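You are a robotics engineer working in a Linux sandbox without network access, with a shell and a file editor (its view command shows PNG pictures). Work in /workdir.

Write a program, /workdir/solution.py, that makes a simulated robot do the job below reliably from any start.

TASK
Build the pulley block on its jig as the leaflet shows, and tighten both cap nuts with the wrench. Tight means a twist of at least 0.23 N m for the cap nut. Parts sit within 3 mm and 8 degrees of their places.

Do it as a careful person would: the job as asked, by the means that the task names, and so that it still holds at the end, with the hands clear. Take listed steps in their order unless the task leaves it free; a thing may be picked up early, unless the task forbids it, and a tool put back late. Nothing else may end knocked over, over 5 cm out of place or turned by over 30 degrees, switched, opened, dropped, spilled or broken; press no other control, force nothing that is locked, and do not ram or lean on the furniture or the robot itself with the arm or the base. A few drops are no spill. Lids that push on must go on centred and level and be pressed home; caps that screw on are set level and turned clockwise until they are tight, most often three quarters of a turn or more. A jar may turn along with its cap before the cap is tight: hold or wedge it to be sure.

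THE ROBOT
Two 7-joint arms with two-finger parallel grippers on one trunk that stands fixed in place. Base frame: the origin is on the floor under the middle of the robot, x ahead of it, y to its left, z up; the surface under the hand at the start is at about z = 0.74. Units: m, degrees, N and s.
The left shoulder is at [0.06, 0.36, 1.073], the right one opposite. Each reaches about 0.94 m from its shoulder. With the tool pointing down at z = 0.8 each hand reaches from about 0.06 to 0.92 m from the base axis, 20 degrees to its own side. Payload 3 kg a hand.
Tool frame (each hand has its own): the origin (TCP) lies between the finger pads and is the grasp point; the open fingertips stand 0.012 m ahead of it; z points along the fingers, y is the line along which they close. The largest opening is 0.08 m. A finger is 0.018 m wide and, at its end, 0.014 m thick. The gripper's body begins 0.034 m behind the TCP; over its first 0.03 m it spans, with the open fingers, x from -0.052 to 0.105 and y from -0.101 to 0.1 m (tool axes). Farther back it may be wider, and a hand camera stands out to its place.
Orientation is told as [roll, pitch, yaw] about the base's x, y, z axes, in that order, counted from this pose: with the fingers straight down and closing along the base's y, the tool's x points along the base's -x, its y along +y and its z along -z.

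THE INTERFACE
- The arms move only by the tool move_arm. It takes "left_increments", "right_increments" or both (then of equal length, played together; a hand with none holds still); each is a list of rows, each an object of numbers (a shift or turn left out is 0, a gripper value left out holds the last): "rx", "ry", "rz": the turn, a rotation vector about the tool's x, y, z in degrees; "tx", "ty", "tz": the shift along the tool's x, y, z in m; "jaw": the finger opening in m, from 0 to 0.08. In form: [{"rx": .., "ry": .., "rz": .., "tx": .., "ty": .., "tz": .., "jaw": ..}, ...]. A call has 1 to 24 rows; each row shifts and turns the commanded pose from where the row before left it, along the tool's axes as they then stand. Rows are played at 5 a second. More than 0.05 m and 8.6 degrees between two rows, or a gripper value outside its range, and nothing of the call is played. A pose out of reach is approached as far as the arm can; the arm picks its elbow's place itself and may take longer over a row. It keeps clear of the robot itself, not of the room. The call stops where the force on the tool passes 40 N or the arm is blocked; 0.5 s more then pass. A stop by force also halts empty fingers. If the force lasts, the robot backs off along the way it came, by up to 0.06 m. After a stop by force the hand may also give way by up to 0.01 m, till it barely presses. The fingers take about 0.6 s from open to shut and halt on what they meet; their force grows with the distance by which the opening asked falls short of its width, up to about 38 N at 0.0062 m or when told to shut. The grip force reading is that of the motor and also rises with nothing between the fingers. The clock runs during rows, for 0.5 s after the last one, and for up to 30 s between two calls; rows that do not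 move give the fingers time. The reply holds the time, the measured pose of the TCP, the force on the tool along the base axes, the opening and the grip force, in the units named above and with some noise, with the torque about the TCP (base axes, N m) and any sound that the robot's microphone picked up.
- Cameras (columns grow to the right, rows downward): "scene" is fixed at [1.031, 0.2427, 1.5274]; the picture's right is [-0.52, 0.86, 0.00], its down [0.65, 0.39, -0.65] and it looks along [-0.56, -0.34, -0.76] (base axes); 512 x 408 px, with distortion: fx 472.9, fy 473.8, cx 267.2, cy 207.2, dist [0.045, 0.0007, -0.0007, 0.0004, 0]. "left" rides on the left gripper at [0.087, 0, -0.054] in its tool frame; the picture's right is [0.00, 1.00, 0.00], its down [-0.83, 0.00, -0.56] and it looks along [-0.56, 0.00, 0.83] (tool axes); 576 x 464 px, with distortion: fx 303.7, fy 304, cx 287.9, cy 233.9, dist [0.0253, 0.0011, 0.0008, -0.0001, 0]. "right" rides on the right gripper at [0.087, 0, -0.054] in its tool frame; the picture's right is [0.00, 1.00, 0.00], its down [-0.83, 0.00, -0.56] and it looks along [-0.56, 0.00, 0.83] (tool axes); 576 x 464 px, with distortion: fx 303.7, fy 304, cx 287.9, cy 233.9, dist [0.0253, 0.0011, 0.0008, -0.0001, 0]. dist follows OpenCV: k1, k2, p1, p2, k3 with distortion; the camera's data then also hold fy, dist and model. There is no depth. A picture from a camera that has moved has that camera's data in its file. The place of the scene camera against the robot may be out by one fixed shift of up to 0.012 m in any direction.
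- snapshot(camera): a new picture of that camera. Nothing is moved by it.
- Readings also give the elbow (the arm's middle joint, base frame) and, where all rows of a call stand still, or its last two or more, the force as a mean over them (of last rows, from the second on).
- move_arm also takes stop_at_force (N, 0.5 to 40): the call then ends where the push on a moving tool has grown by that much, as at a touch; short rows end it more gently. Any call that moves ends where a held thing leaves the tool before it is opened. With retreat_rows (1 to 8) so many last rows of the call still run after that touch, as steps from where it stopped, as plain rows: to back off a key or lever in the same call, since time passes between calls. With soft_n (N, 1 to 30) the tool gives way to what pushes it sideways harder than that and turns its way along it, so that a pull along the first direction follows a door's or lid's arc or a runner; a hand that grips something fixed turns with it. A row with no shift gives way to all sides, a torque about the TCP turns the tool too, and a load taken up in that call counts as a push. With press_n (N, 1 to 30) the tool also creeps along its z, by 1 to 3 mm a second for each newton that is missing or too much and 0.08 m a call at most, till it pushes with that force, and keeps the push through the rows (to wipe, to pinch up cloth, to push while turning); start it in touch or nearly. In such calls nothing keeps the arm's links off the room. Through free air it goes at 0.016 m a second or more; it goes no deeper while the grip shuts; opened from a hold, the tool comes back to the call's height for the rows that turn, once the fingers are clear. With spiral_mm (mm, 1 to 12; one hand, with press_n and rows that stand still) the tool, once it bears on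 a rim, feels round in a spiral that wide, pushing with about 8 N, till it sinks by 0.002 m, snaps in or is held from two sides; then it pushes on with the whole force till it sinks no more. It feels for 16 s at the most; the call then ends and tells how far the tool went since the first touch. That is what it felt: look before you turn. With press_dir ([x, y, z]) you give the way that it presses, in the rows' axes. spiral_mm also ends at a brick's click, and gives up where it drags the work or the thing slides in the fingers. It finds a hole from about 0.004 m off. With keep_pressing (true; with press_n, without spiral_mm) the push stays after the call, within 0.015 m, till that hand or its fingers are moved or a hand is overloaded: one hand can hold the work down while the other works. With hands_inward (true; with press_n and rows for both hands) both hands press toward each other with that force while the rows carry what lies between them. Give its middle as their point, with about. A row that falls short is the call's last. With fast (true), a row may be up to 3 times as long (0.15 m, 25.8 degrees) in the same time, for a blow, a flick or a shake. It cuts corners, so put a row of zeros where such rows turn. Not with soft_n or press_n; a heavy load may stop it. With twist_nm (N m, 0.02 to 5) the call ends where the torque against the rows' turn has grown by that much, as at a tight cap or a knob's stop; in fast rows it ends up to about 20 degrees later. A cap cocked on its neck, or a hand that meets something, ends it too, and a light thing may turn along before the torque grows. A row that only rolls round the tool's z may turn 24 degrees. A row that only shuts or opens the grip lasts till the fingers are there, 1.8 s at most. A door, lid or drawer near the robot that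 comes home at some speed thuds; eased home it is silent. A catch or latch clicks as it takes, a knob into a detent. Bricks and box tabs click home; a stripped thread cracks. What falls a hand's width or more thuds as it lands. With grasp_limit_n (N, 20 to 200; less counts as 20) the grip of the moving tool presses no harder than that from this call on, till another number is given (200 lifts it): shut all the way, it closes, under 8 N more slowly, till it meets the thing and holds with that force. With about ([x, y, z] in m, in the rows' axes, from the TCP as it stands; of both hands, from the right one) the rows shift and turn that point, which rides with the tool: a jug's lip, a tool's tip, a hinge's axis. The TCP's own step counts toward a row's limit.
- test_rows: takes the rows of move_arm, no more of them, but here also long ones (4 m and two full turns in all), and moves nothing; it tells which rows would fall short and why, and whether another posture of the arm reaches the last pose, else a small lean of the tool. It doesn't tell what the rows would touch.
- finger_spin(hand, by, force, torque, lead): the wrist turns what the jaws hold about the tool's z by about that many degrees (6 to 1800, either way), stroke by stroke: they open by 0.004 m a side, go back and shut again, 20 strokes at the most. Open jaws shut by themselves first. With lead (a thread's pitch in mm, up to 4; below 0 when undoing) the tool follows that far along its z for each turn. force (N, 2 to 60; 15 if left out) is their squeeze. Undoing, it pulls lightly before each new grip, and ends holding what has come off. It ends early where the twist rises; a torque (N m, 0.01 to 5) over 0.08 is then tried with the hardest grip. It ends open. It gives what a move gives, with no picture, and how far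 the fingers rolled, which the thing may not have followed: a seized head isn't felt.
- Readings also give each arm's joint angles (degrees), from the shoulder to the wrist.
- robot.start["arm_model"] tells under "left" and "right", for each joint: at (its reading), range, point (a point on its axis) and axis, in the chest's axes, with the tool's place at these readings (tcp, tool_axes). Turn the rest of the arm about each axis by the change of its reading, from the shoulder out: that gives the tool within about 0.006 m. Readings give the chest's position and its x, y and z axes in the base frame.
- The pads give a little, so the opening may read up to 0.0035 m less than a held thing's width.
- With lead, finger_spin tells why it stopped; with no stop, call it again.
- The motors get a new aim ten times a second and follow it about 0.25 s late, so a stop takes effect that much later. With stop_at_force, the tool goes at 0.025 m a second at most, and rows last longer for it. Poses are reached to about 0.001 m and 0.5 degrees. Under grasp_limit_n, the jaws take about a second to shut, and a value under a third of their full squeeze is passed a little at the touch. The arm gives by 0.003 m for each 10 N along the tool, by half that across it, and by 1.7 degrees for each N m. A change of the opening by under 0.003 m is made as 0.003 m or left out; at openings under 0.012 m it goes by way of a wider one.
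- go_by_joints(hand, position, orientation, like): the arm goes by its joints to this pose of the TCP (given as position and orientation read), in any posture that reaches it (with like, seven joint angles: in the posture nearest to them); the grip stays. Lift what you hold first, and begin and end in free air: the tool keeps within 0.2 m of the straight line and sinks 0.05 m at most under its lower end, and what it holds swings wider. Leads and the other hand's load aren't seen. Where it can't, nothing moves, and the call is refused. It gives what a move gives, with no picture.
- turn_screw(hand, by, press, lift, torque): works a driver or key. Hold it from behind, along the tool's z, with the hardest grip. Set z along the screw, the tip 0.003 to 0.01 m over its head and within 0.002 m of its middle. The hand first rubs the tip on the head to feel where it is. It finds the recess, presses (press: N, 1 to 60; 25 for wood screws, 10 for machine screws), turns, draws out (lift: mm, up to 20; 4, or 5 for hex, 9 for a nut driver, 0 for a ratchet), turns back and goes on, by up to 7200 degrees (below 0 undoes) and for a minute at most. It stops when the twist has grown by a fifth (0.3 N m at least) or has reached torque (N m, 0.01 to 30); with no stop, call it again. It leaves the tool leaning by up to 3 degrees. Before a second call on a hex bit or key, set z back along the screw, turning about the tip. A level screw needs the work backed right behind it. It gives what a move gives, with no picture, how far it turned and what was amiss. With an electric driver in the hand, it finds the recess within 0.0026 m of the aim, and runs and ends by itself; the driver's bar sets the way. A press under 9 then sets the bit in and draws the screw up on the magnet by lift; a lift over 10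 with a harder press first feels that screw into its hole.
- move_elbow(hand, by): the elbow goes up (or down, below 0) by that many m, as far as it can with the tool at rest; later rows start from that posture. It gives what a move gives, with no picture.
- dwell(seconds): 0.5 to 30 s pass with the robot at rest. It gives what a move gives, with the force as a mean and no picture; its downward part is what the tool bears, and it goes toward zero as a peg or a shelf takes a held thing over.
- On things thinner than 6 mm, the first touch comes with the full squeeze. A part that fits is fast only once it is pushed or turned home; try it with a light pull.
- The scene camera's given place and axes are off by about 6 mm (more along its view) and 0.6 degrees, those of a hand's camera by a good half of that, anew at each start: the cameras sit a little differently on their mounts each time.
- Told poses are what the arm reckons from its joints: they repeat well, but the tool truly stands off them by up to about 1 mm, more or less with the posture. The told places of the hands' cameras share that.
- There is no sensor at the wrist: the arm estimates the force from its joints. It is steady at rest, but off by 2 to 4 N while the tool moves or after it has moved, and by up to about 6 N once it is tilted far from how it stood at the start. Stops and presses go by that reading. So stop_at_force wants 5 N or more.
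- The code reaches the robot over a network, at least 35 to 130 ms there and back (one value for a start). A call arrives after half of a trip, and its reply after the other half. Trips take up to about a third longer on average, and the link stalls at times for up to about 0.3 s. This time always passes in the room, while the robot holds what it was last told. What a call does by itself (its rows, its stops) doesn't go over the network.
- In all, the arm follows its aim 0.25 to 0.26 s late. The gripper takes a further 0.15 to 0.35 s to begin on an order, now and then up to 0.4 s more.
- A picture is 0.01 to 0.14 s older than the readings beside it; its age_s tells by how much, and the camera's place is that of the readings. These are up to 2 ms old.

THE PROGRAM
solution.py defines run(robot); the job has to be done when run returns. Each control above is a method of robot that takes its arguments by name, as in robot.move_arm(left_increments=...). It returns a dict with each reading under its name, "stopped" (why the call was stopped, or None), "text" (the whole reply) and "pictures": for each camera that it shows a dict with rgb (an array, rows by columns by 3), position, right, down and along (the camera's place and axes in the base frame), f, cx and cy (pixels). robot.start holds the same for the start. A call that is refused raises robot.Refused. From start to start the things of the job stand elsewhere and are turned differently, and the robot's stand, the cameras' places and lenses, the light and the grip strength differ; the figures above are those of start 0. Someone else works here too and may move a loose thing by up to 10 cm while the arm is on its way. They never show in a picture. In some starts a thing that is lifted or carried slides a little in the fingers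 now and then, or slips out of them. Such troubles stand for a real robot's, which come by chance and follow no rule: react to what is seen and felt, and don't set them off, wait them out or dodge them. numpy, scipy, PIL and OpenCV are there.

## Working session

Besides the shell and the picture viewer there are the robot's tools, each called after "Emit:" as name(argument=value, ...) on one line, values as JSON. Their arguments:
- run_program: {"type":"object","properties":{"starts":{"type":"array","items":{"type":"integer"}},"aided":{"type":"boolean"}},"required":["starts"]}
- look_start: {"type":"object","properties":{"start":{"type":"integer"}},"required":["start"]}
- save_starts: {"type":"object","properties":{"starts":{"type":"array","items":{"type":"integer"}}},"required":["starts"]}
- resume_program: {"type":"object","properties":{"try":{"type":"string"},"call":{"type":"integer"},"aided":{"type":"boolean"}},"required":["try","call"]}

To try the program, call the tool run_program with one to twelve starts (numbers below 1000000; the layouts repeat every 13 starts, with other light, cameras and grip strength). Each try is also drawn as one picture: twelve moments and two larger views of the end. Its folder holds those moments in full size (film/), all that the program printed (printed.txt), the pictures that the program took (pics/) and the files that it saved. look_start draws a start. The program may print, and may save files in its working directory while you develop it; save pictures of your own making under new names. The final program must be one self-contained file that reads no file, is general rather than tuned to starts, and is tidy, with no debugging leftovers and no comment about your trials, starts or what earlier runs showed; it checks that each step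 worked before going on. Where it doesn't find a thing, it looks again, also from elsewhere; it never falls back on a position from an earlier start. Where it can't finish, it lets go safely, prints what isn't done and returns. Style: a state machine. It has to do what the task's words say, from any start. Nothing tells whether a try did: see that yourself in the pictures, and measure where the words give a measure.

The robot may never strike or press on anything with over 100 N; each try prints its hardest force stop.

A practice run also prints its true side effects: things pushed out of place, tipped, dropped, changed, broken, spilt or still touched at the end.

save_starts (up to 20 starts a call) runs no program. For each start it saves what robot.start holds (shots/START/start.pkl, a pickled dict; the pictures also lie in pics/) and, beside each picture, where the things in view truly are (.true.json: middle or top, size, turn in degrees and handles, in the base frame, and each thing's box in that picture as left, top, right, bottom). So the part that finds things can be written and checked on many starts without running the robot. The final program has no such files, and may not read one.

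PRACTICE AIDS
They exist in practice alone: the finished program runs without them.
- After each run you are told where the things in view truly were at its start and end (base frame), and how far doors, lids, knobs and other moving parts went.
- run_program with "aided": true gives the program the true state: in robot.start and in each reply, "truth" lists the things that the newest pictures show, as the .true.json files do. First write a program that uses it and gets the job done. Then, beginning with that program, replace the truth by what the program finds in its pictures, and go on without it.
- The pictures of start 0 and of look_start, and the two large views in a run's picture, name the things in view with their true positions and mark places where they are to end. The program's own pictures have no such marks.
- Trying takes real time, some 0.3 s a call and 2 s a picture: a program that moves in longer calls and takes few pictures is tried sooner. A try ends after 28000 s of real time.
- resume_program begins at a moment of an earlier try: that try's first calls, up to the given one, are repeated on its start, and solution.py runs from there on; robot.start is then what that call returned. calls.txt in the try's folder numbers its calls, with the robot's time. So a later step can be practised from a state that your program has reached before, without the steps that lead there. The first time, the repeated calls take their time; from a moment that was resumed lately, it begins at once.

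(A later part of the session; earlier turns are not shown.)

```bash
cd /workdir && cat src/e_arm.py src/f_bench.py src/g_plan.py
```

```text
# ---------------------------------------------------------------------------
# The arms
# ---------------------------------------------------------------------------

CAMERA_MOUNT = pose_of(np.array([[0, -0.82708, -0.56208], [1, 0, 0], [0, -0.56208, 0.82708]]),
                       (0.0875, 0, -0.054))
WIDE_OPEN = 0.08
TOUCH_N = 6.5
CRUISE = 55 * MM        # the least height at which anything is moved across the table
ROWS_PER_CALL = 24
LINK_RADIUS = 0.07
AROUND_LINK = unit(np.array([way for way in itertools.product((-1, 0, 1), (-1, 0, 1), (-1, 0))
                             if any(way)], float)) * LINK_RADIUS


class Hindered(Exception):
    """A move ended early: the hand met something, or lost what it held."""


def told_camera(picture):
    axes = np.column_stack([picture["right"], picture["down"], picture["along"]])
    return pose_of(Rotation.from_matrix(axes).as_matrix(), picture["position"])


def lean_and_yaw(tools):
    """Splits the turn of tool poses into a yaw and a lean (a level rotation vector) after it."""
    ahead = tools[:, :3, 2]
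    lean = unit(np.cross(-UP, ahead)) * np.degrees(np.arccos(np.clip(-ahead[:, 2:], -1, 1)))
    back = Rotation.from_rotvec(-lean, degrees=True).apply(-tools[:, :3, 0])
    return lean, np.degrees(np.arctan2(back[:, 1], back[:, 0]))


def paced(poses, pace=0.035):
    """Poses, one a row, that follow a path, speeding up and slowing down softly."""
    steps = np.array([step_between(*pair) for pair in zip(poses, poses[1:])])
    efforts = np.maximum(np.linalg.norm(steps[:, :3], axis=1) / pace,
                         np.linalg.norm(steps[:, 3:], axis=1) / 8) + 1e-9
    ends = np.cumsum(efforts)
    for count in itertools.count(1):
        speeds = np.minimum(np.minimum(np.arange(count) + 1, count - np.arange(count)) / 4, 1)
        if speeds.sum() >= ends[-1]:
            break
    marks = np.cumsum(speeds) / speeds.sum() * ends[-1]
    index = np.minimum(np.searchsorted(ends, marks), len(steps) - 1)
    shares = 1 - (ends[index] - marks) / efforts[index]
    return [nudged(poses[k], steps[k] * share) for k, share in zip(index, shares)]


class Chain:
    """An arm's joints, for telling which poses it reaches with its elbow up."""

    def __init__(self, model, chest):
        self.at, self.range = np.array(model["at"]), np.array(model["range"])
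        self.points = apply(chest, model["point"])
        self.axes = unit(np.array(model["axis"]) @ chest[:3, :3].T)
        self.tool = chest @ pose_of(np.array(model["tool_axes"]).T, model["tcp"])
        self.mirror = np.sign(self.axes[0, 2])

    def forward(self, angles):
        """The tool's poses, and a point and the axis of every joint."""
        poses, points, axes = np.tile(EYE, (len(angles), 1, 1)), [], []
        for point, axis, change in zip(self.points, self.axes, (angles - self.at).T):
            points.append(poses[:, :3, :3] @ point + poses[:, :3, 3])
            axes.append(poses[:, :3, :3] @ axis)
            joint = steps_as_poses(np.c_[np.zeros((len(angles), 3)), np.outer(change, axis)])
            joint[:, :3, 3] = point - joint[:, :3, :3] @ point
            poses = poses @ joint
        return poses @ self.tool, np.stack(points, 1), np.stack(axes, 1)

    def balls(self, angles):
        """The middles of balls that fill the upper arm, the elbow, the forearm and the wrist."""
        tools, points, axes = self.forward(angles)
        shoulder, _, upper, elbow, _, wrist, flange = points.transpose(1, 0, 2)
        forearm = axes[:, 4] * np.sign(np.sum(axes[:, 4] * (wrist - elbow), 1, keepdims=True))
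        bulge = unit(np.cross(flange - wrist, tools[:, :3, 2]))
        return np.stack([upper + share * (shoulder - upper) for share in (0.1, 0.35)]
                        + [elbow + side * axes[:, 3] for side in (-0.055, 0, 0.055)]
                        + [wrist - back * forearm + side * bulge for back, side in
                           ((0.31, 0), (0.23, 0), (0.16, 0.03), (0.08, 0.07), (0, 0.07), (0, 0))], 1)

    def overlap(self, angles, relief):
        """How deep the links would be in what stands on the table."""
        return relief.under(self.balls(angles)[:, :, None] + AROUND_LINK, roomy=True).max((1, 2))

    def bearing(self, tools):
        way = tools[:, :2, 3] - self.points[0, :2]
        return np.degrees(np.arctan2(way[:, 1], way[:, 0]))

    def stretch(self, places):
        return np.linalg.norm(places - self.points[0, :2], axis=-1)

    def wrist_roll(self, tools):
        """About where the last joint stands at these poses."""
        middle = self.range[6].mean()
        return middle + wrap(self.mirror * (self.bearing(tools) - lean_and_yaw(tools)[1]) - middle)

    def solve(self, tools):
        """For each pose: how awkward it is (inf out of reach), and the joints' angles."""
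        angles = np.tile([0.0, 25, 0, 110, 0, 45, 0], (len(tools), 1))
        angles[:, 0], angles[:, 6] = self.mirror * self.bearing(tools), self.wrist_roll(tools)
        guess, free = angles[:, 6].copy(), [0, 1, 3, 4, 5, 6]
        for _ in range(12):
            poses, points, axes = self.forward(angles)
            turns = Rotation.from_matrix(tools[:, :3, :3] @ poses[:, :3, :3].transpose(0, 2, 1))
            miss = np.c_[tools[:, :3, 3] - poses[:, :3, 3], 0.2 * turns.as_rotvec()]
            slopes = np.dstack([np.cross(axes, poses[:, None, :3, 3] - points), 0.2 * axes])[:, free]
            step = np.linalg.solve(slopes @ slopes.transpose(0, 2, 1) + 2e-4 * np.eye(6),
                                   slopes @ miss[..., None])[..., 0]
            angles[:, free] += np.degrees(step / np.maximum(1, 2 * abs(step).max(1))[:, None])
            angles[:, 3] = np.maximum(angles[:, 3], self.range[3, 0])
        room = np.minimum(angles - self.range[:, 0], self.range[:, 1] - angles).min(1)
        room = np.minimum(room, np.minimum(guess - self.range[6, 0], self.range[6, 1] - guess))
        cost = (np.maximum(35 - room, 0) / 20) ** 2
        cost[(room < 10) | (np.linalg.norm(miss, axis=1) > MM)] = np.inf
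        return cost, angles


class Arm:
    """One arm with its hand and camera."""

    def __init__(self, robot, side, readings):
        self.robot, self.side, self.readings = robot, side, readings
        chest = pose_of(np.array(readings["chest axes"]).T, readings["chest position"])
        self.chain = Chain(readings["arm_model"][side], chest)
        self.home = shift(0.27, 0.5 if side == "left" else -0.5, 1.15) @ DOWN
        self.mount = CAMERA_MOUNT
        self.jig = None     # the jig's pose as this arm reckons it

    def read(self, name):
        return self.readings[f"{self.side}_{name}"]

    @property
    def tool(self):
        axes = Rotation.from_euler("xyz", self.read("orientation"), degrees=True).as_matrix()
        return pose_of(axes, self.read("position")) @ DOWN

    @property
    def opening(self):
        return self.read("width")

    def call(self, control, **arguments):
        """Uses a control of the robot and returns why it stopped, if it did."""
        self.readings.update(getattr(self.robot, control)(**arguments))
        return self.readings["stopped"]

    def play(self, rows, **options):
        """Plays rows of any number. False if they were stopped on the way."""
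        return not any(self.call("move_arm", **{f"{self.side}_increments": rows[k:k + ROWS_PER_CALL]},
                                 **options) for k in range(0, len(rows), ROWS_PER_CALL))

    def follow(self, poses, jaw=None, jaw_row=0, **options):
        """Takes the tool through these poses, one a row. False if it was stopped on the way."""
        steps = [step_between(first, second) for first, second in zip([self.tool, *poses], poses)]
        rows = [dict(zip(("tx", "ty", "tz", "rx", "ry", "rz"), map(float, step))) for step in steps]
        if jaw is not None:
            rows[jaw_row]["jaw"] = float(min(jaw, WIDE_OPEN))
        return self.play(rows + [{}, {}], **options)

    def slide(self, goal, pace=8 * MM, **options):
        """A short, straight move. False if it was stopped on the way."""
        step = step_between(self.tool, goal)
        count = int(max(np.linalg.norm(step[:3]) / pace, np.linalg.norm(step[3:]) / 3)) + 1
        return self.follow([nudged(self.tool, step * k / count) for k in range(1, count + 1)],
                           **options)

    def rise(self, by, **options):
        return self.slide(shift(z=by) @ self.tool, **options)

    def feel(self, height, pace=2.5 * MM):
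        """Lowers the tool to a height, or until it touches. Returns how far above that it ended."""
        self.rise(height - self.tool[2, 3], pace=pace, stop_at_force=TOUCH_N)
        return self.tool[2, 3] - height

    def settle(self, goal):
        """Goes to a pose near by, and makes up for the friction in the joints."""
        for _ in range(4):
            if is_near(self.tool, goal, 0.3 * MM, 0.4) or not self.slide(goal):
                break
        if not is_near(self.tool, goal, 1.5 * MM, 1.5):
            raise Hindered("the hand does not come to rest at its goal")

    def route(self, goal):
        """Closely spaced poses on the direct way to the goal, within the wrist's range."""
        ends = np.array([self.tool, goal])
        leans, yaws = lean_and_yaw(ends)
        rolls = np.array([self.read("joint angles")[6], self.chain.wrist_roll(ends)[1]])
        likely = self.chain.bearing(ends) - self.chain.mirror * rolls
        yaws = likely + wrap(yaws - likely)
        count = int(max(apart(*ends) / (8 * MM), abs(yaws[1] - yaws[0]) / 3,
                        np.linalg.norm(leans[1] - leans[0]) / 3)) + 2
        turns = np.zeros((count, 6))
        turns[:, 5] = np.linspace(*yaws, count)
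        moves = np.c_[np.linspace(*ends[:, :3, 3], count), np.linspace(*leans, count)]
        return steps_as_poses(moves) @ steps_as_poses(turns) @ DOWN

    def travel(self, goal, relief, load=np.zeros((0, 3)), jaw=None):
        """Goes up, across and down to the goal, keeping the hand and its load over everything."""
        poses = self.route(goal)
        points = np.vstack([hand_points(self.opening, self.opening if jaw is None else jaw), load])
        lowest = apply(poses, points)[..., 2].min(1)
        needed = np.maximum(relief.lift(poses, points, roomy=True) + 8 * MM,
                            TABLE + CRUISE - lowest)
        angles = self.chain.solve(poses + np.maximum(needed, 0)[:, None, None] * (shift(z=1) - EYE))[1]
        needed += np.clip(2 * self.chain.overlap(angles, relief), 0, 0.12)
        count = np.arange(len(poses))
        ahead = np.maximum(abs(count - count[:, None]) - 2, 0) * 6 * MM
        poses[:, 2, 3] += np.maximum((needed - ahead).max(1), 0)
        rising, across, sinking = map(paced, ([self.tool, poses[0]], poses, [poses[-1], goal]))
        if not self.follow(rising + across + sinking, jaw, len(rising)):
            raise Hindered(self.readings["stopped"])
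        self.raise_elbow()
        if not is_near(self.tool, goal, 6 * MM, 4):
            raise Hindered("the hand fell short of its goal")

    def raise_elbow(self):
        """Brings the elbow back up where it has wandered to one side."""
        cost, angles = self.chain.solve(self.tool[None])
        sag = self.chain.forward(angles)[1][0, 3, 2] - self.read("elbow")[2]
        if np.isfinite(cost[0]) and sag > 0.03:
            self.call("move_elbow", hand=self.side, by=float(sag))

    def set_jaw(self, opening):
        self.play([{"jaw": float(min(opening, WIDE_OPEN))}, {}, {}, {}])

    def look(self):
        picture = self.robot.snapshot(camera=self.side)["pictures"][self.side]
        axes = told_camera(picture)[:3, :3] @ CAMERA_MOUNT[:3, :3].T
        tool = pose_of(Rotation.from_matrix(axes).as_matrix(), self.read("position"))
        return View(picture, tool @ self.mount, tool, self.opening)


# ---------------------------------------------------------------------------
# What stands where
# ---------------------------------------------------------------------------

class Relief:
    """The heights of everything on the table, for keeping the hands clear of it."""

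    def __init__(self, ground, bodies):
        ground = ground.repeat(round(MOSAIC_CELL / MM), 0).repeat(round(MOSAIC_CELL / MM), 1)
        heights = np.zeros_like(ground)
        solids = [apply(pose, corners) for shape, pose in bodies for corners in shape.corners]
        for points in sorted(solids, key=lambda points: points[:, 2].max()):
            outline = cv2.convexHull(np.rint((points[:, :2] - AREA[0]) / MM).astype(np.int32))
            cv2.fillConvexPoly(heights, outline, float(points[:, 2].max() - TABLE))
        heights = np.maximum(heights, ground)
        self.tight, self.roomy = (
            TABLE + cv2.dilate(heights + (heights > 0) * np.float32(over), round_kernel(across))
            for over, across in ((1 * MM, 3), (6 * MM, 15)))

    def under(self, points, roomy=False):
        """How far each point lies under the top of what stands there."""
        return value_at(self.roomy if roomy else self.tight, points, MM) - points[..., 2]

    def lift(self, tools, points, roomy=False):
        """How far each pose has to be raised so that all these points of the hand are clear."""
        return np.concatenate([
            self.under(apply(some, np.float32(points)), roomy).max(1)
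            for some in np.array_split(np.float32(tools), len(tools) // 200 + 1)]).astype(float)


class Bench:
    """What is known of the table: the jig, the parts, and the heights of all else."""

    def __init__(self, jig, leaflet):
        self.jig, self.leaflet = jig, leaflet
        self.ground = np.maximum(leaflet_heights(leaflet, 30 * MM), board_heights(jig))
        self.fixed = np.full_like(self.ground, np.inf)      # the heights that every survey showed
        self.top = self.rails = np.zeros_like(self.ground)
        self.loose, self.mounted = [], []

    def move_jig(self, jig):
        for part in self.mounted:
            part.pose = jig @ inverse(self.jig) @ part.pose
        self.jig = jig

    def remove(self, part):
        self.loose = [other for other in self.loose if other is not part]
        self.mounted = [other for other in self.mounted if other is not part]

    def with_mounted(self, parts):
        """The bench as it will be once these parts are on the jig."""
        later = copy.copy(self)
        later.mounted = self.mounted + parts
        return later

    def assembly(self, without=None):
        return [(JIG, self.jig), (BOLTS, self.jig)] + [part.body for part in self.mounted if part is not without]

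    def bodies(self, without=None):
        return self.assembly(without) + [part.body for part in self.loose if part is not without]

    def relief(self, without=None):
        return Relief(self.ground, self.bodies(without))

    def update(self, views, kinds, allowed):
        """Maps the table anew from these views, looking for one more part of each kind listed."""
        mosaic = Mosaic(views, self.bodies())
        leaflet = find_leaflet(mosaic, self.jig)
        self.leaflet = self.leaflet if leaflet is None else leaflet
        self.top = find_table(mosaic, self.jig)
        in_front = in_frame(self.leaflet, mosaic.GRID)[1] < 0
        self.loose += find_parts(mosaic, kinds, self.top & in_front & allowed)
        slope = leaflet_heights(self.leaflet, 2 * MM, mosaic)
        unseen = sum(weight for _, weight in mosaic.layout(0.0)) == 0
        strange = strange_heights(
            mosaic, self.top & (leaflet_heights(self.leaflet, 6 * MM, mosaic) == 0),
            unseen & (in_frame(self.jig, mosaic.GRID)[1] > 0.1) & (slope == 0))
        self.ground = np.max([slope, strange, board_heights(self.jig)], axis=0)
        self.fixed = np.minimum(self.fixed, self.ground)
        self.rails = mosaic.map("light wood", RAIL_HEIGHT)
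        self.top &= ~unseen

    def update_around(self, part, views):
        """Corrects the heights around a part from views of it."""
        distance = np.linalg.norm(Mosaic.GRID - part.middle[:2], axis=-1)
        allowed = self.top & (in_frame(self.leaflet, Mosaic.GRID)[1] < -6 * MM)
        heights = strange_heights(Mosaic(views, self.bodies()), allowed & (distance < 0.1))
        heights = np.where(self.ground > 0, np.minimum(self.ground, heights), heights)
        self.ground = np.where(allowed & (distance < 0.06), heights, self.ground)

    def find_fallen(self, views, part, scatter):
        """A part that lies anyhow, about so far from where it was known to be. Or None."""
        known = self.bodies(without=part)
        return find_fallen(views, part.kind, part.middle, scatter, known, Relief(self.fixed, known))

    def find_resting(self, views, part):
        """A part that rests on the table, near where it was known to be. Or None."""
        near = np.linalg.norm(Mosaic.GRID - part.middle[:2], axis=-1) < 0.045
        mosaic = Mosaic(views, self.bodies(without=part))
        return next(iter(sightings(mosaic, part.kind, near, 1, part.kind.share)), None)

    def free_poses(self, kind, arms):
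        """Some of the poses in which a part can lie on bare wood, mostly on handy spots."""
        bare = (self.top & (cv2.blur(self.rails, (3, 3)) < 0.3)
                & (self.relief().tight[::2, ::2] < TABLE + MM))
        room = cv2.distanceTransform(np.uint8(bare), cv2.DIST_L2, 5) * MOSAIC_CELL
        spots = Mosaic.GRID[::10, ::10][room[::10, ::10] > 0.025]
        stretch = np.max([arm.chain.stretch(spots) for arm in arms], axis=0)
        costs = (np.linalg.norm(spots - self.jig[:2, 3], axis=1) + 2 * np.maximum(stretch - 0.72, 0)
                 - 5 * np.minimum(value_at(room, spots), 0.06))
        lying = np.concatenate([turn(z=yaw) @ kind.centred_rests for yaw in ALL_ROUND])
        poses = np.array([shift(*spot, TABLE) @ lying for spot in spots]).reshape(-1, 4, 4)
        poses = poses[np.argsort(costs.repeat(len(lying)) + CHANCE.uniform(0, 0.3, len(poses)))]
        outlines = apply(np.float32(poses), np.float32(kind.shape.hull[::5]))
        return poses[value_at(room, outlines).min(1) > 0.016][:500]


# ---------------------------------------------------------------------------
# Planning: where to look from, how to take a part, and how to set it down
# ---------------------------------------------------------------------------

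PITCHES = np.arange(-45, 46, 7.5)
ROLLS = 0, -6, 6, -11, 11, -15, 15, -18, 18, -22, 22
NEW_GRIP = 6            # the cost of laying a part down to take it anew


@dataclass(eq=False)
class Target:
    """Where a part is to go."""
    poses: np.ndarray           # any of these will do
    leeway: float = 10 * MM     # how far above its pose the part may be let go
    firm: bool = False          # whether it takes a firm grip
    swing: float = 0            # how far the part is to be swung there, clockwise, if there is room
    load: np.ndarray = None     # the points of the part that have to stay clear of things


@dataclass(eq=False)
class Pick:
    arm: Arm
    tool: np.ndarray
    grip: Grip
    firm: bool
    cost: float


@dataclass(eq=False)
class Placing:
    pose: np.ndarray
    lift: float     # how far above that pose the part has to be let go
    swing: float    # how far it can be swung there
    cost: float


def awkwardness(arm, tools, relief, headroom=0.0):
    """How hard the arm finds each pose: inf if it is out of reach or a link would hit something."""
    cost, angles = arm.chain.solve(tools)
    if headroom:
        cost = np.maximum(cost, arm.chain.solve(shift(z=headroom) @ tools)[0])
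    hand = apply(tools, np.array([[0, 0, 0], [0, 0, -0.2]]))[..., None, :2]
    other_arm = np.array([arm.home[:2, 3], arm.chain.points[0, :2]]) * [1, -1]
    crowded = np.linalg.norm(hand - other_arm, axis=-1).min((1, 2)) < 0.29
    return np.where(crowded | (arm.chain.overlap(angles, relief) > 0), np.inf, cost)


def viewpoint(arm, target, distance, relief, yaw, pitch):
    """The pose from which an arm best sees a point, and its cost.

    The wishes are a distance, a yaw from the arm's bearing, and a pitch that steepens the view.
    """
    options = np.array(list(itertools.product(range(-75, 181, 15), range(-30, 31, 15), (1, 1.3, 1.7))))
    bearing = arm.chain.bearing(shift(*target)[None])[0]
    tools = np.array([turn(z=bearing + arm.chain.mirror * a) @ DOWN @ turn(y=b) for a, b, _ in options])
    aims = apply(CAMERA_MOUNT, np.outer(options[:, 2] * distance, turn(x=5)[:3, 2]))
    tools[:, :3, 3] = target - np.einsum("nij,nj->ni", tools[:, :3, :3], aims)
    cost = awkwardness(arm, tools, relief) + abs(options - [yaw, pitch, 1]) @ [1 / 40, 1 / 20, 4]
    cost[relief.lift(tools, hand_points(WIDE_OPEN), roomy=True) > -12 * MM] = np.inf
    return tools[np.argmin(cost)], cost.min()


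def camera_gap(arm, kind, hold):
    """How near a held part comes to the hand's camera, which shows nothing that is too near."""
    return np.linalg.norm(kind.shape.hull - (hold @ arm.mount)[:3, 3], axis=1).min()


def loose_grips(part):
    """Grips from all sides for a small part, which then turns as the fingers shut on it."""
    for yaw in ALL_ROUND if part.kind.reach < SMALL else ():
        frame = inverse(part.pose) @ shift(*part.middle) @ turn(z=yaw)
        width = np.ptp(apply(inverse(frame), part.kind.shape.hull)[:, 1])
        yield Grip(frame, width, 3.5, False, give=width - 8 * MM)


def picks(arms, part, bench, firm):
    """The ways in which the arms can take a part, the best first."""
    relief, others = bench.relief(), bench.relief(without=part)
    found = []
    for grip in (*part.kind.grips, *loose_grips(part)):
        frame = part.pose @ grip.frame
        slant = abs(90 - tilt_of(frame @ turn(x=90)))
        if slant > 20 or (firm and not grip.firm):
            continue
        leans = np.array(list(itertools.product(ROLLS[:1] if firm or part.kind.period == 0 else ROLLS,
                                                PITCHES)))
        upright = shift(*frame[:3, 3]) @ turn(z=heading(frame[:, 1]) - 90) @ DOWN
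        tools = np.array([upright @ turn(x=roll) @ turn(y=pitch) @ shift(z=-BITE)
                          for roll, pitch in leans])
        points = hand_points(grip.opening)
        lifts = relief.lift(tools, points)
        tools[:, 2, 3] += np.clip(lifts + 1.5 * MM, 0, np.maximum(lifts, grip.slack))
        tips = apply(tools, hand_points(grip.opening, grip.width)[len(HAND_BULK):])
        on_rails = value_at(bench.rails, tips) * (tips[..., 2] < TABLE + RAIL_HEIGHT + MM)
        costs = (grip.cost + slant / 5 + abs(leans) @ [1 / 7, 1 / 20] + 0.05 * on_rails.sum(1)
                 + (others.lift(tools, points, roomy=True) > 2 * MM) + 2 * np.maximum(lifts - grip.slack, 0) / MM)
        found += [(tool, grip, grip.firm and roll == 0, cost) for tool, (roll, _), cost, lift
                  in zip(tools, leans, costs, lifts) if lift < 6 * MM]
    if not found:
        return []
    tools = np.array([entry[0] for entry in found])
    ways = [Pick(arm, tool, grip, is_firm, cost + extra) for arm in arms
            for (tool, grip, is_firm, cost), extra in zip(found, awkwardness(arm, tools, relief, 0.08))
            if np.isfinite(extra) and camera_gap(arm, part.kind, inverse(part.pose) @ tool) > 0.032]
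    return sorted(ways, key=lambda way: way.cost)


def placings(arm, hold, grip, target, relief):
    """The ways to set a held part down, the best first. `hold` is the tool's pose in its frame."""
    leans = 180 - tilt_of(target.poses @ hold)
    poses, leans = target.poses[leans < 62], leans[leans < 62]
    if not len(poses):
        return []
    points = hand_points(grip.width, grip.opening)
    if target.load is not None:
        points = np.vstack([points, apply(inverse(hold), target.load)])
    swings = np.arange(0, target.swing + 1, 6)
    tools = np.concatenate([poses @ turn(z=-swing) @ hold for swing in swings])
    lifts = np.maximum(relief.lift(tools, points), 0)
    tools[:, 2, 3] += lifts
    costs = (awkwardness(arm, tools, relief, 0.07) + (relief.lift(tools, HAND_BULK, roomy=True) > 0)
             + np.where(lifts <= target.leeway, lifts / 0.02, np.inf)).reshape(len(swings), -1)
    free = np.isfinite(costs).cumprod(0)
    costs = leans / 20 + np.where(free, costs, 8).mean(0)
    return [Placing(poses[k], lifts[k], swings[free[:, k].sum() - 1], costs[k])
            for k in np.argsort(costs) if free[:3, k].all()]


def direct_pick(ways, part, targets, relief):
    """Of these ways to take a part, the best after which it can go straight to its first target.

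    Its cost then includes setting the part down, there and at its later targets. Or None.
    """
    best = None
    for way in ways:
        if best and way.cost >= best.cost:
            break
        hold, cost = inverse(part.pose) @ way.tool, way.cost
        for target, at_most in zip(targets, (np.inf, NEW_GRIP, NEW_GRIP)):
            if np.isfinite(cost):
                ends = (way.firm or not target.firm) and placings(way.arm, hold, way.grip, target, relief)
                cost += min(ends[0].cost, at_most) if ends else at_most
        if cost < (best.cost if best else np.inf):
            best = replace(way, cost=cost)
    return best


def stopover(ends, arms, part, targets, bench):
    """Of these ways to lay a part down, the pose from which a new grip best takes it on."""
    relief = bench.relief(without=part)
    best, least = ends[0].pose, np.inf
    for count, end in enumerate(sorted(ends, key=lambda end: end.cost + CHANCE.uniform(0, 4))):
        moved = Part(part.kind, end.pose)
        way = direct_pick(picks(arms, moved, bench, targets[0].firm), moved, targets, relief)
        if way and end.cost + way.cost < least:
            best, least = end.pose, end.cost + way.cost
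        if least < 1.5 * len(targets) + count / 6 or count > 60:
            break
    return best
```

```bash
cd /workdir && sed -n 1,300p src/h_job.py
```

```text
# ---------------------------------------------------------------------------
# The job, as a state machine
# ---------------------------------------------------------------------------

class State(Enum):
    PREPARE = auto()    # find the jig, and how the cameras sit on the hands
    SURVEY = auto()     # map the table and find the parts
    SEARCH = auto()     # look for a part that has fallen
    CHOOSE = auto()     # decide which part comes next
    PLAN = auto()       # decide how to take it
    INSPECT = auto()    # look at it closely
    PICK = auto()
    CARRY = auto()      # decide where it can go with the grip as it is
    STAGE = auto()      # lay it on bare wood, to take it anew
    MOUNT = auto()      # put it on its stud
    CHECK = auto()      # see that it sits there
    SPIN = auto()       # run a nut down with the fingers
    FIT = auto()        # put the wrench on a nut
    TIGHTEN = auto()
    LIFT_OFF = auto()   # take the wrench off the nut
    PUT_BACK = auto()   # lay the wrench where it was
    RECOVER = auto()    # get clear after a move that was hindered
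    FINISH = auto()


@dataclass(frozen=True)
class Step:
    text: str
    kind: Kind
    state: State        # what is done once the part is in the hand
    stud: int = 0       # -1: the stud for the sheaves, 1: the one for the hook, 0: both
    height: float = 0   # of the part's underside above the table


STEPS = (
    Step("the sleeve on its stud", sleeve, State.MOUNT, -1, 23.5 * MM),
    Step("the first sheave on the sleeve", sheave, State.MOUNT, -1, 23.5 * MM),
    Step("the disc on the sleeve", disc, State.MOUNT, -1, 40.5 * MM),
    Step("the second sheave on the sleeve", sheave, State.MOUNT, -1, 43.5 * MM),
    Step("the first collar on its stud", collar, State.MOUNT, 1, 23.5 * MM),
    Step("the hook on its stud", hook, State.MOUNT, 1, 35.5 * MM),
    Step("the second collar on its stud", collar, State.MOUNT, 1, 48.5 * MM),
    Step("the cheek plate on both studs", plate, State.MOUNT, 0, 61 * MM),
    Step("a cap nut over the sheaves", nut, State.MOUNT, -1, 64.5 * MM),
    Step("a cap nut over the hook", nut, State.MOUNT, 1, 64.5 * MM),
    Step("tightening the nut over the hook", wrench, State.FIT, 1, 72.5 * MM),
    Step("tightening the nut over the sheaves", wrench, State.FIT, -1, 72.5 * MM),
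    Step("the wrench back in its place", wrench, State.PUT_BACK))

THREAD = 9 * MM         # a nut that is not yet screwed on stands this much over its seat
SLEEVE_GUIDES = 52 * MM     # a part that is let go below this height slides down to its seat
TORQUE = 0.7            # N m: well over what is asked, as the reading is coarse
SWING = 48              # degrees: the longest stroke of the wrench
MOST_TRIES = {State.CHOOSE: 40, State.PLAN: 40, State.CARRY: 40, State.FIT: 24, State.LIFT_OFF: 40,
              State.INSPECT: 14, State.TIGHTEN: 10}     # within one step; 8 for the other states
SURVEY_SPOTS = [(x, -0.02) for x in (0.3, 0.12, -0.06, -0.24)] + [(x, -0.19) for x in (-0.24, -0.06, 0.12, 0.3)]


def rocking(start, end, reach, angle, rows=20):
    """Small poses that go from one height to another, swaying to all sides and turning to and fro.

    The wrench's ring has hardly any play: moved straight, it catches on a nut and jams there.
    """
    return [shift(z=height) @ turn(z=30 * (row // 2)) @ shift(reach * (-1) ** row)
            @ turn(z=angle * np.sin(0.9 * row) - 30 * (row // 2))
            for row, height in enumerate(np.linspace(start, end, rows))] + [shift(z=end)]


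class Job:
    def __init__(self, robot):
        self.robot = robot
        self.troubles = Hindered, robot.Refused, ValueError, cv2.error
        readings = dict(robot.start)
        self.arms = [Arm(robot, side, readings) for side in ("left", "right")]
        self.arm = self.bench = None    # the arm that is at work; the other one waits at home
        self.steps, self.tries = list(STEPS), Counter()
        self.part = self.way = None     # the part that is dealt with, and how it is taken
        self.end = None                 # how it is set down
        self.hold = None                # the tool's pose in that part's frame, while it is held
        self.inspected = self.clearing = self.tight = False
        self.surveys = 0
        self.hindered = None            # the state that could not go on
        self.handled = []               # the parts that a hand has been at, where they were last
        self.dismissed = []             # the places of false sightings
        self.failed = []                # the tool's poses in which this step did not work
        self.nuts, self.wrench_home = {}, None

    def run(self, state=State.PREPARE):
        while state is not State.FINISH:
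            self.tries[state] += 1
            if self.tries[state] > MOST_TRIES.get(state, 8):
                break
            try:
                state = getattr(self, state.name.lower())()
            except self.troubles as trouble:
                print(f"{self.steps[0].text}: {trouble}")
                self.hindered, state = state, State.RECOVER
        self.finish()

    # -- helpers --------------------------------------------------------------

    def use(self, arm):
        if self.arm not in (None, arm):
            self.arm.travel(self.arm.home, self.bench.relief())
        self.arm = arm
        if arm.jig is not None:
            self.bench.move_jig(arm.jig)

    def travel(self, goal, jaw=None):
        load = (np.zeros((0, 3)) if self.hold is None
                else apply(inverse(self.hold), self.part.kind.shape.hull))
        self.arm.travel(goal, self.bench.relief(), load, jaw)

    def look_at(self, point, distance, yaw, pitch, arms=None, jaw=WIDE_OPEN):
        """A view of a point from whichever of the arms gets it best; None if none gets one."""
        relief = self.bench.relief()
        options = [(*viewpoint(arm, point, distance, relief, yaw, pitch), arm) for arm in arms or self.arms]
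        tool, cost, arm = min(options, key=lambda entry: entry[1] + 2 * (entry[2] is not self.arm))
        if not np.isfinite(cost):
            return None
        self.use(arm)
        self.travel(tool, jaw)
        return arm.look()

    def look_around(self, point, distance, yaws, arms=None):
        views = list(filter(None, (self.look_at(point, distance, yaw, 10, arms) for yaw in yaws)))
        if not views:
            raise Hindered("neither hand gets a view of the part")
        return views

    def missing(self):
        """One kind for each part that is still needed and not known to lie anywhere."""
        due = Counter([step.kind for step in self.steps if step.state is State.MOUNT] + [wrench])
        return list((due - Counter(part.kind for part in self.bench.loose)).elements())

    def lost_part(self):
        """Of the kinds that are missing, the part that a hand was at last. Or None."""
        return next((part for part in reversed(self.handled) if part.kind in self.missing()), None)

    def lose(self):
        """Forgets where the part is, and tells how to look for it."""
        part, self.part = self.part, None
        self.bench.remove(part)
        near_jig = part is self.lost_part() and apart(part.pose, self.bench.jig) < 0.12
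        return State.SEARCH if near_jig else State.SURVEY

    def mistrust(self, tool):
        """The cost of a pose for being like those that did not work."""
        return 3 * sum(is_near(tool, other, 8 * MM, 18) for other in self.failed)

    def seat(self, step):
        return self.bench.jig @ shift(step.stud * STUD_SPAN, 0, step.height)

    def target(self, step):
        if step.state is State.PUT_BACK:
            home = self.part.pose if self.wrench_home is None else self.wrench_home
            return Target(np.array([home @ turn(x=roll) for roll in ROLLS]), 3 * MM)
        if step.state is State.FIT:
            ring = shift(*self.seat(step)[:3, 3]) @ turn(z=heading(self.nuts[step.stud].pose[:, 0]))
            return Target(ring @ wrench.twins, 0.5 * MM, True, SWING, WRENCH.hull[WRENCH.hull[:, 0] > 0.025])
        if step.kind is nut:
            return Target(shift(z=THREAD) @ self.seat(step) @ nut.twins, MM, True)
        return Target(self.seat(step) @ step.kind.twins, max(SLEEVE_GUIDES - step.height, 4 * MM), True)

    def targets(self, step):
        """Where the part of this step is to go, one place after the other."""
        return [self.target(step) for step in (self.steps if step.kind is wrench else [step])]

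    def last_step(self, kind):
        """The last of the steps that mount this kind, and the bench as it will be before it."""
        index = max(k for k, step in enumerate(self.steps) if step.kind is kind)
        return self.steps[index], self.bench.with_mounted(
            [Part(step.kind, self.seat(step)) for step in self.steps[:index]])

    def is_hemmed_in(self, part):
        """Whether the block, as it grows, would make a part hard to take."""
        if part.kind is wrench or apart(part.pose, self.bench.jig) > 0.16:
            return False
        now, later = (min((way.cost for way in picks(self.arms, part, bench, False)), default=np.inf)
                      for bench in (self.bench, self.last_step(part.kind)[1]))
        return later > now + 1

    def is_holding(self):
        return -self.way.grip.give < self.arm.opening - self.way.grip.width < 2.5 * MM

    def see_hold(self, screens=(), view=None, finder=find_in_hand):
        """Finds how the part lies in the fingers. Returns how far it has moved in them."""
        kind, before = self.part.kind, self.hold
        if not self.is_holding():
            raise Hindered(f"the {kind.name} has left the fingers")
        hold, share = finder(view or self.arm.look(), kind, before, screens)
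        if share < 0.25:
            self.way.firm = False
            return np.inf
        self.hold = hold
        return np.linalg.norm(apply(inverse(hold), kind.shape.hull)
                              - apply(inverse(before), kind.shape.hull), axis=1).max()

    def placings(self, target):
        return placings(self.arm, self.hold, self.way.grip, target, self.bench.relief())

    def let_go(self):
        self.part.pose = self.arm.tool @ inverse(self.hold)
        self.hold = None
        self.arm.set_jaw(self.way.grip.opening)
        self.arm.rise(25 * MM)

    def lay_down(self, pose):
        self.travel(shift(z=15 * MM) @ pose @ self.hold)
        self.see_hold()
        self.arm.settle(shift(z=15 * MM) @ pose @ self.hold)
        self.arm.feel((pose @ self.hold)[2, 3] - 1.5 * MM)
        self.let_go()
        self.part.pose, self.part.fallen, self.inspected = pose, False, False
        self.bench.loose.append(self.part)

    def step_done(self):
        self.steps.pop(0)
        self.tries.clear()
        self.failed.clear()
        return State.FINISH if not self.steps else State.CHOOSE if self.hold is None else State.CARRY

    # -- states ---------------------------------------------------------------

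    def prepare(self):
        for arm in self.arms:
            raised = shift(z=arm.home[2, 3] - arm.tool[2, 3]) @ arm.tool
            arm.follow(paced([arm.tool, raised]))
            arm.follow(paced(arm.route(arm.home)))
        self.arm = None
        picture = self.robot.snapshot(camera="scene")["pictures"]["scene"]
        views = [View(picture, told_camera(picture))]
        jig = find_jig(views)
        if jig is None:
            for arm in self.arms:
                arm.follow(paced(arm.route(shift(0.25, -0.6 * arm.home[1, 3]) @ arm.home @ turn(y=-20))))
                views.append(arm.look())
                arm.follow(paced(arm.route(arm.home)))
            jig = find_jig(views[1:])
        if jig is None:
            return State.PREPARE
        leaflet = find_leaflet(Mosaic(views, [(JIG, jig)]), jig)
        self.bench = Bench(jig, jig @ shift(y=0.1) if leaflet is None else leaflet)
        for arm in self.arms:
            views = [self.look_at(apply(self.bench.jig, 0.03 * UP), 0.19, yaw, 0, [arm], jaw)
                     for yaw, jaw in ((-45, 0.08), (5, 0.055), (55, 0.035), (105, 0.08))]
            if all(views):
                mount, jig, share = calibrate(views, self.bench.jig)
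                if share > 0.6:
                    arm.mount, arm.jig = mount, jig
                    self.use(arm)
        if all(arm.jig is not None for arm in self.arms):
            return State.SURVEY
        if self.tries[State.PREPARE] < 3:
            return State.PREPARE
        self.arms = [arm for arm in self.arms if arm.jig is not None]
        return State.SURVEY if self.arms else State.FINISH

    def survey(self):
        yaw, offset = ((10, 0), (80, 0.06), (-45, -0.06))[self.surveys % 3]
        self.surveys += 1
        views = [self.look_at(apply(self.bench.jig, [x + offset, y, 0]), 0.27, yaw, 15)
                 for x, y in SURVEY_SPOTS]
        allowed = np.min([arm.chain.stretch(Mosaic.GRID) for arm in self.arms], axis=0) < 0.97
        for place in self.dismissed:
            allowed &= np.linalg.norm(Mosaic.GRID - place[:2], axis=-1) > 0.012
        self.bench.loose = [part for part in self.bench.loose if part.fallen]
        self.bench.update(list(filter(None, views)), self.missing(), allowed)
        return State.SEARCH if self.lost_part() and self.tries[State.SEARCH] < 5 else State.CHOOSE

    def search(self):
        lost, step = self.lost_part(), self.steps[0]
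        aside = CHANCE.normal(0, 0.04, 2) * (self.tries[State.SEARCH] > 1)
        guess = Part(lost.kind, shift(*aside, TABLE + 0.03 - lost.middle[2]) @ lost.pose)
        views = self.look_around(guess.middle, 0.19 + 0.5 * lost.kind.reach, (-60, 10, 80, 150))
        part = self.bench.find_fallen(views, guess, 0.06)
        if part is None:
            return State.SURVEY
        self.part = part
        if part.kind is step.kind and step.state is State.MOUNT:
            seat = max(self.target(step).poses, key=lambda seat: np.sum((seat * part.pose)[:3, :3]))
            if np.linalg.norm(Part(part.kind, seat).middle - part.middle) < 3 * MM:
                return self.leave_on(seat)
        self.bench.loose.append(part)
        return State.CHOOSE

    def choose(self):
        self.part = None
        parts = sorted((part for part in self.bench.loose if part.kind is self.steps[0].kind),
                       key=lambda part: apart(part.pose, self.bench.jig))
        if not parts:
            self.dismissed.clear()
            return State.SURVEY
        hemmed_in = [part for part in self.bench.loose
                     if self.steps[0] is STEPS[0] and self.tries[State.PICK] < 4 and self.is_hemmed_in(part)]
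        self.part, self.clearing, self.inspected = (hemmed_in + parts)[0], bool(hemmed_in), False
        return State.PLAN
```

```bash
cd /workdir && sed -n 300,560p src/h_job.py
```

```text
    def plan(self):
        part, targets = self.part, self.targets(self.steps[0])

        def ranked(firm):
            ways = picks(self.arms, part, self.bench, firm)
            for way in ways:
                way.cost += 0.7 * (way.arm is not self.arm) + self.mistrust(way.tool)
            return sorted(ways, key=lambda way: way.cost)

        direct = not self.clearing and direct_pick(ranked(targets[0].firm), part, targets,
                                                   self.bench.relief(without=part))
        self.way = direct or next(iter(ranked(False)), None)
        if not self.inspected:
            return State.INSPECT
        return State.PICK if self.way else State.SURVEY

    def inspect(self):
        part, bench = self.part, self.bench
        views = self.look_around(part.middle, 0.14 + 0.6 * part.kind.reach, (-60, 30, 120),
                                 self.way and [self.way.arm])
        found = bench.find_fallen(views, part, 5 * MM) if part.fallen else bench.find_resting(views, part)
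        if found is None:
            self.dismissed.append(part.middle)
            return self.lose()
        part.pose, self.inspected = found.pose, True
        bench.update_around(part, views)
        if self.steps[0].state is State.PUT_BACK and is_near(part.pose, self.wrench_home, 0.025, 15):
            return self.step_done()
        return State.PLAN

    def pick(self):
        part, kind, way, arm = self.part, self.part.kind, self.way, self.way.arm
        self.use(arm)
        self.handled.append(part)
        top = apply(part.pose, kind.shape.hull)[:, 2].max()
        hover = max(top + 12 * MM - apply(way.tool, hand_points(way.grip.opening))[:, 2].min(), 0)
        self.travel(shift(z=hover) @ way.tool, way.grip.opening)
        pose, share = refine([arm.look()], kind, part.pose, self.bench.bodies(without=part), 3 * MM, 3)
        if share < 0.75 * kind.share or apart(pose, part.pose) > 4 * MM:
            self.failed.append(way.tool)
            return State.INSPECT
        arm.settle(shift(z=hover) @ way.tool)
        if arm.feel(way.tool[2, 3] - 0.5 * MM, 4 * MM) > 5 * MM:
            raise Hindered(f"the hand met something on its way down to the {kind.name}")
        arm.set_jaw(0)
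        hold = inverse(part.pose) @ arm.tool
        offset = apply(inverse(arm.tool), (part.pose @ way.grip.frame)[:3, 3])[1]
        on_nut = kind is wrench and any(apart(part.pose, other.pose) < 4 * MM for other in self.nuts.values())
        if not (self.is_holding() and (on_nut or arm.rise(12 * MM, pace=4 * MM, stop_at_force=15))):
            raise Hindered(f"the {kind.name} did not come up")
        self.hold = hold @ shift(y=offset)
        self.bench.remove(part)
        if kind is wrench and self.wrench_home is None:
            self.wrench_home = part.pose
        self.see_hold()
        return State.LIFT_OFF if on_nut else State.CARRY

    def carry(self):
        target = self.target(self.steps[0])
        slipped = np.linalg.norm(step_between(self.way.tool, self.part.pose @ self.hold)[3:])
        firm = self.way.firm and slipped < 14 and camera_gap(self.arm, self.part.kind, self.hold) > 0.026
        ends = not self.clearing and (firm or not target.firm) and self.placings(target)
        if not ends:
            return State.STAGE
        self.end = min(ends, key=lambda end: end.cost + self.mistrust(end.pose @ self.hold))
        return self.steps[0].state

    def stage(self):
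        step, bench = self.last_step(self.part.kind) if self.clearing else (self.steps[0], self.bench)
        ends = self.placings(Target(bench.free_poses(self.part.kind, self.arms)))
        if not ends:
            return State.STAGE
        self.lay_down(stopover(ends, self.arms, self.part, self.targets(step), bench))
        return State.CHOOSE if self.clearing else State.PLAN

    def mount(self):
        arm, seat = self.arm, self.end.pose
        over = shift(z=TABLE + STUD_TOP + 5 * MM - seat[2, 3]) @ seat
        self.travel(over @ self.hold)
        if self.see_hold() > 3 * MM:
            return State.CARRY
        arm.settle(over @ self.hold)
        height = (seat @ self.hold)[2, 3] + max(self.end.lift, 0 if self.part.kind is nut else MM)
        if arm.feel(height) > 3 * MM:
            arm.play([{}] * 3, press_n=8, spiral_mm=3, press_dir=list(-arm.tool[2, :3]))
            arm.feel(height)
        if arm.tool[2, 3] - height > 3 * MM or self.see_hold(self.bench.assembly()) > 3 * MM:
            arm.rise((over @ self.hold)[2, 3] - arm.tool[2, 3] + 5 * MM)
            return State.STAGE if self.tries[State.MOUNT] % 3 == 0 else State.CARRY
        self.let_go()
        return self.leave_on(seat)

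    def leave_on(self, seat):
        self.part.pose = seat
        self.bench.mounted.append(self.part)
        return State.CHECK

    def see_on_stud(self, seat):
        """Looks at the part that was mounted last. False if it doesn't show on its stud."""
        part, views = self.part, []
        for yaw in (0, 110, -70):
            views += filter(None, [self.look_at(apply(seat, part.kind.centre), 0.14 + 0.5 * part.kind.reach,
                                                yaw, 0)])
            if len(views) >= 2:
                pose, share = find_on_stud(views, part.kind, seat, self.bench.assembly(without=part))
                if share > 0.6 * part.kind.share:
                    part.pose = pose
                    return True
        return False

    def check(self):
        part, seat = self.part, self.part.pose
        seen = self.see_on_stud(seat)
        miss = step_between(seat, part.pose)
        if seen and abs(miss[2]) < 3 * MM and (part.kind is not hook or abs(miss[5]) < 4):
            return State.SPIN if part.kind is nut else self.step_done()
        if not seen:
            return self.lose()
        self.bench.remove(part)
        self.bench.loose.append(part)
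        self.inspected = part.fallen = True
        return State.PLAN

    def spin(self):
        part, seat = self.part, self.seat(self.steps[0])
        tools = shift(*seat[:2, 3], part.pose[2, 3] + 14.5 * MM) @ twins(15) @ DOWN
        relief = self.bench.relief()
        costs = np.array([awkwardness(arm, tools, relief, 0.04) + (arm is not self.arm)
                          + abs(arm.chain.wrist_roll(tools) + 45) / 200 for arm in self.arms])
        which, yaw = np.unravel_index(costs.argmin(), costs.shape)
        self.use(self.arms[which])
        arm, tool = self.arm, tools[yaw]
        tool[:2, 3] = self.seat(self.steps[0])[:2, 3]
        self.travel(shift(z=25 * MM) @ tool, 0.03)
        arm.settle(shift(z=25 * MM) @ tool)
        arm.feel(tool[2, 3])
        stops = 0
        for _ in range(9):
            stopped = arm.call("finger_spin", hand=arm.side, by=1200, force=15, torque=0.07, lead=1.5)
            stops = stops + 1 if stopped and arm.readings["fingers rolled"] < 45 else 0
            if stops == 2:
                break
        arm.rise(30 * MM)
        seat = self.seat(self.steps[0])
        if not self.see_on_stud(seat):
            return self.lose()
        if part.pose[2, 3] - seat[2, 3] > 2.5 * MM:
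            return State.SPIN
        part.pose = shift(*seat[:3, 3]) @ turn(z=heading(part.pose[:, 0]))
        self.nuts[self.steps[0].stud] = part
        return self.step_done()

    def ring_height(self):
        """How far the wrench's ring is seen above its place on the nut; inf if it is not over it."""
        seen = np.isfinite(self.see_hold(self.bench.assembly(), finder=find_pivoted))
        miss = (self.arm.tool @ inverse(self.hold) - self.seat(self.steps[0]))[:3, 3]
        return miss[2] if seen and np.linalg.norm(miss[:2]) < 2 * MM else np.inf

    def fit(self):
        arm, part, ring = self.arm, self.nuts[self.steps[0].stud], self.end.pose
        self.travel(shift(z=22 * MM) @ ring @ self.hold)
        view = arm.look()
        if self.see_hold(view=view) > 3 * MM:
            return State.CARRY
        pose = find_through_ring(view, part.pose, view.tool @ inverse(self.hold))
        miss = wrap(heading(pose[:, 0]) - heading(ring[:, 0]), 60)
        part.pose = part.pose @ turn(z=wrap(heading(pose[:, 0]) - heading(part.pose[:, 0])))
        if abs(miss) > 6:
            return State.CARRY
        ring = shift(*pose[:2, 3], ring[2, 3]) @ turn(z=heading(ring[:, 0]) + miss)
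        arm.settle(shift(z=15 * MM) @ ring @ self.hold)
        for start, end, reach, deep_enough in ((12.8, 8.8, 0.9, 12), (8, 0.5, 0.3, 4)):
            arm.follow([ring @ sway @ self.hold for sway in rocking(start * MM, end * MM, reach * MM, 2)])
            if self.ring_height() > deep_enough * MM:
                return State.LIFT_OFF
        return State.TIGHTEN

    def tighten(self):
        arm, part = self.arm, self.nuts[self.steps[0].stud]
        axis = shift(*(arm.tool @ inverse(self.hold))[:3, 3])

        def twist():
            lever = arm.tool[:3, 3] - axis[:3, 3]
            return arm.read("ft_torque")[2] + np.cross(lever, arm.read("wrist_force"))[2]

        def swing(angle):
            return arm.slide(axis @ turn(z=angle) @ inverse(axis) @ arm.tool)

        start, first, twists = heading(arm.tool[:, 1]), twist(), [0.0]
        while min(twists[-2:]) < TORQUE and wrap(start - heading(arm.tool[:, 1])) < self.end.swing - 1 and swing(-3):
            twists.append(twist() - first)
        self.tight = min(twists[-2:]) >= TORQUE and self.ring_height() < 5 * MM
        part.pose = part.pose @ turn(z=wrap(heading(arm.tool[:, 1]) - start))
        swing(2 + 2 * np.clip(twists[-1], 0, 1.5))
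        return State.LIFT_OFF

    def lift_off(self):
        arm = self.arm
        pose = arm.tool @ inverse(self.hold)
        ring = shift(*pose[:3, 3]) @ turn(z=heading(pose[:, 0]))
        arm.follow([ring @ sway @ self.hold for sway in rocking(0, 6 * MM, 0.5 * MM, 1.5)])
        if self.ring_height() < 15 * MM:
            return State.LIFT_OFF
        arm.rise(12 * MM, pace=4 * MM)
        self.see_hold()
        tight, self.tight = self.tight, False
        return self.step_done() if tight else State.CARRY

    def put_back(self):
        self.lay_down(self.end.pose)
        return State.INSPECT

    def recover(self):
        if self.arm is None:
            return State.PREPARE
        if self.hold is not None and self.is_holding():
            self.failed += [self.end.pose @ self.hold] if self.end else []
            self.arm.rise(20 * MM)
            return State.CARRY
        if self.hold is not None:
            self.part.pose, self.hold = self.arm.tool @ inverse(self.hold), None
        self.arm.set_jaw(self.arm.opening + 9 * MM)
        self.arm.rise(40 * MM)
        if self.hindered is State.PICK:
            self.failed.append(self.way.tool)
        if self.hindered in (State.PREPARE, State.CHECK, State.SPIN):
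            return self.hindered
        return self.lose() if self.part else State.SURVEY

    def set_aside(self):
        """Lays what is still held on bare wood."""
        for end in self.placings(Target(self.bench.free_poses(self.part.kind, self.arms)))[:1]:
            self.lay_down(end.pose)

    def go_home(self):
        if self.hold is not None:
            self.let_go()
        self.travel(self.arm.home)

    def finish(self):
        for action, is_due in ((self.set_aside, self.hold is not None), (self.go_home, self.arm)):
            try:
                if is_due:
                    action()
            except self.troubles as trouble:
                print(f"While leaving off: {trouble}")
        for step in self.steps:
            print(f"Not done: {step.text}")
        if not self.steps:
            print("The pulley block is built and both nuts are tight.")


def run(robot):
    Job(robot).run()
```

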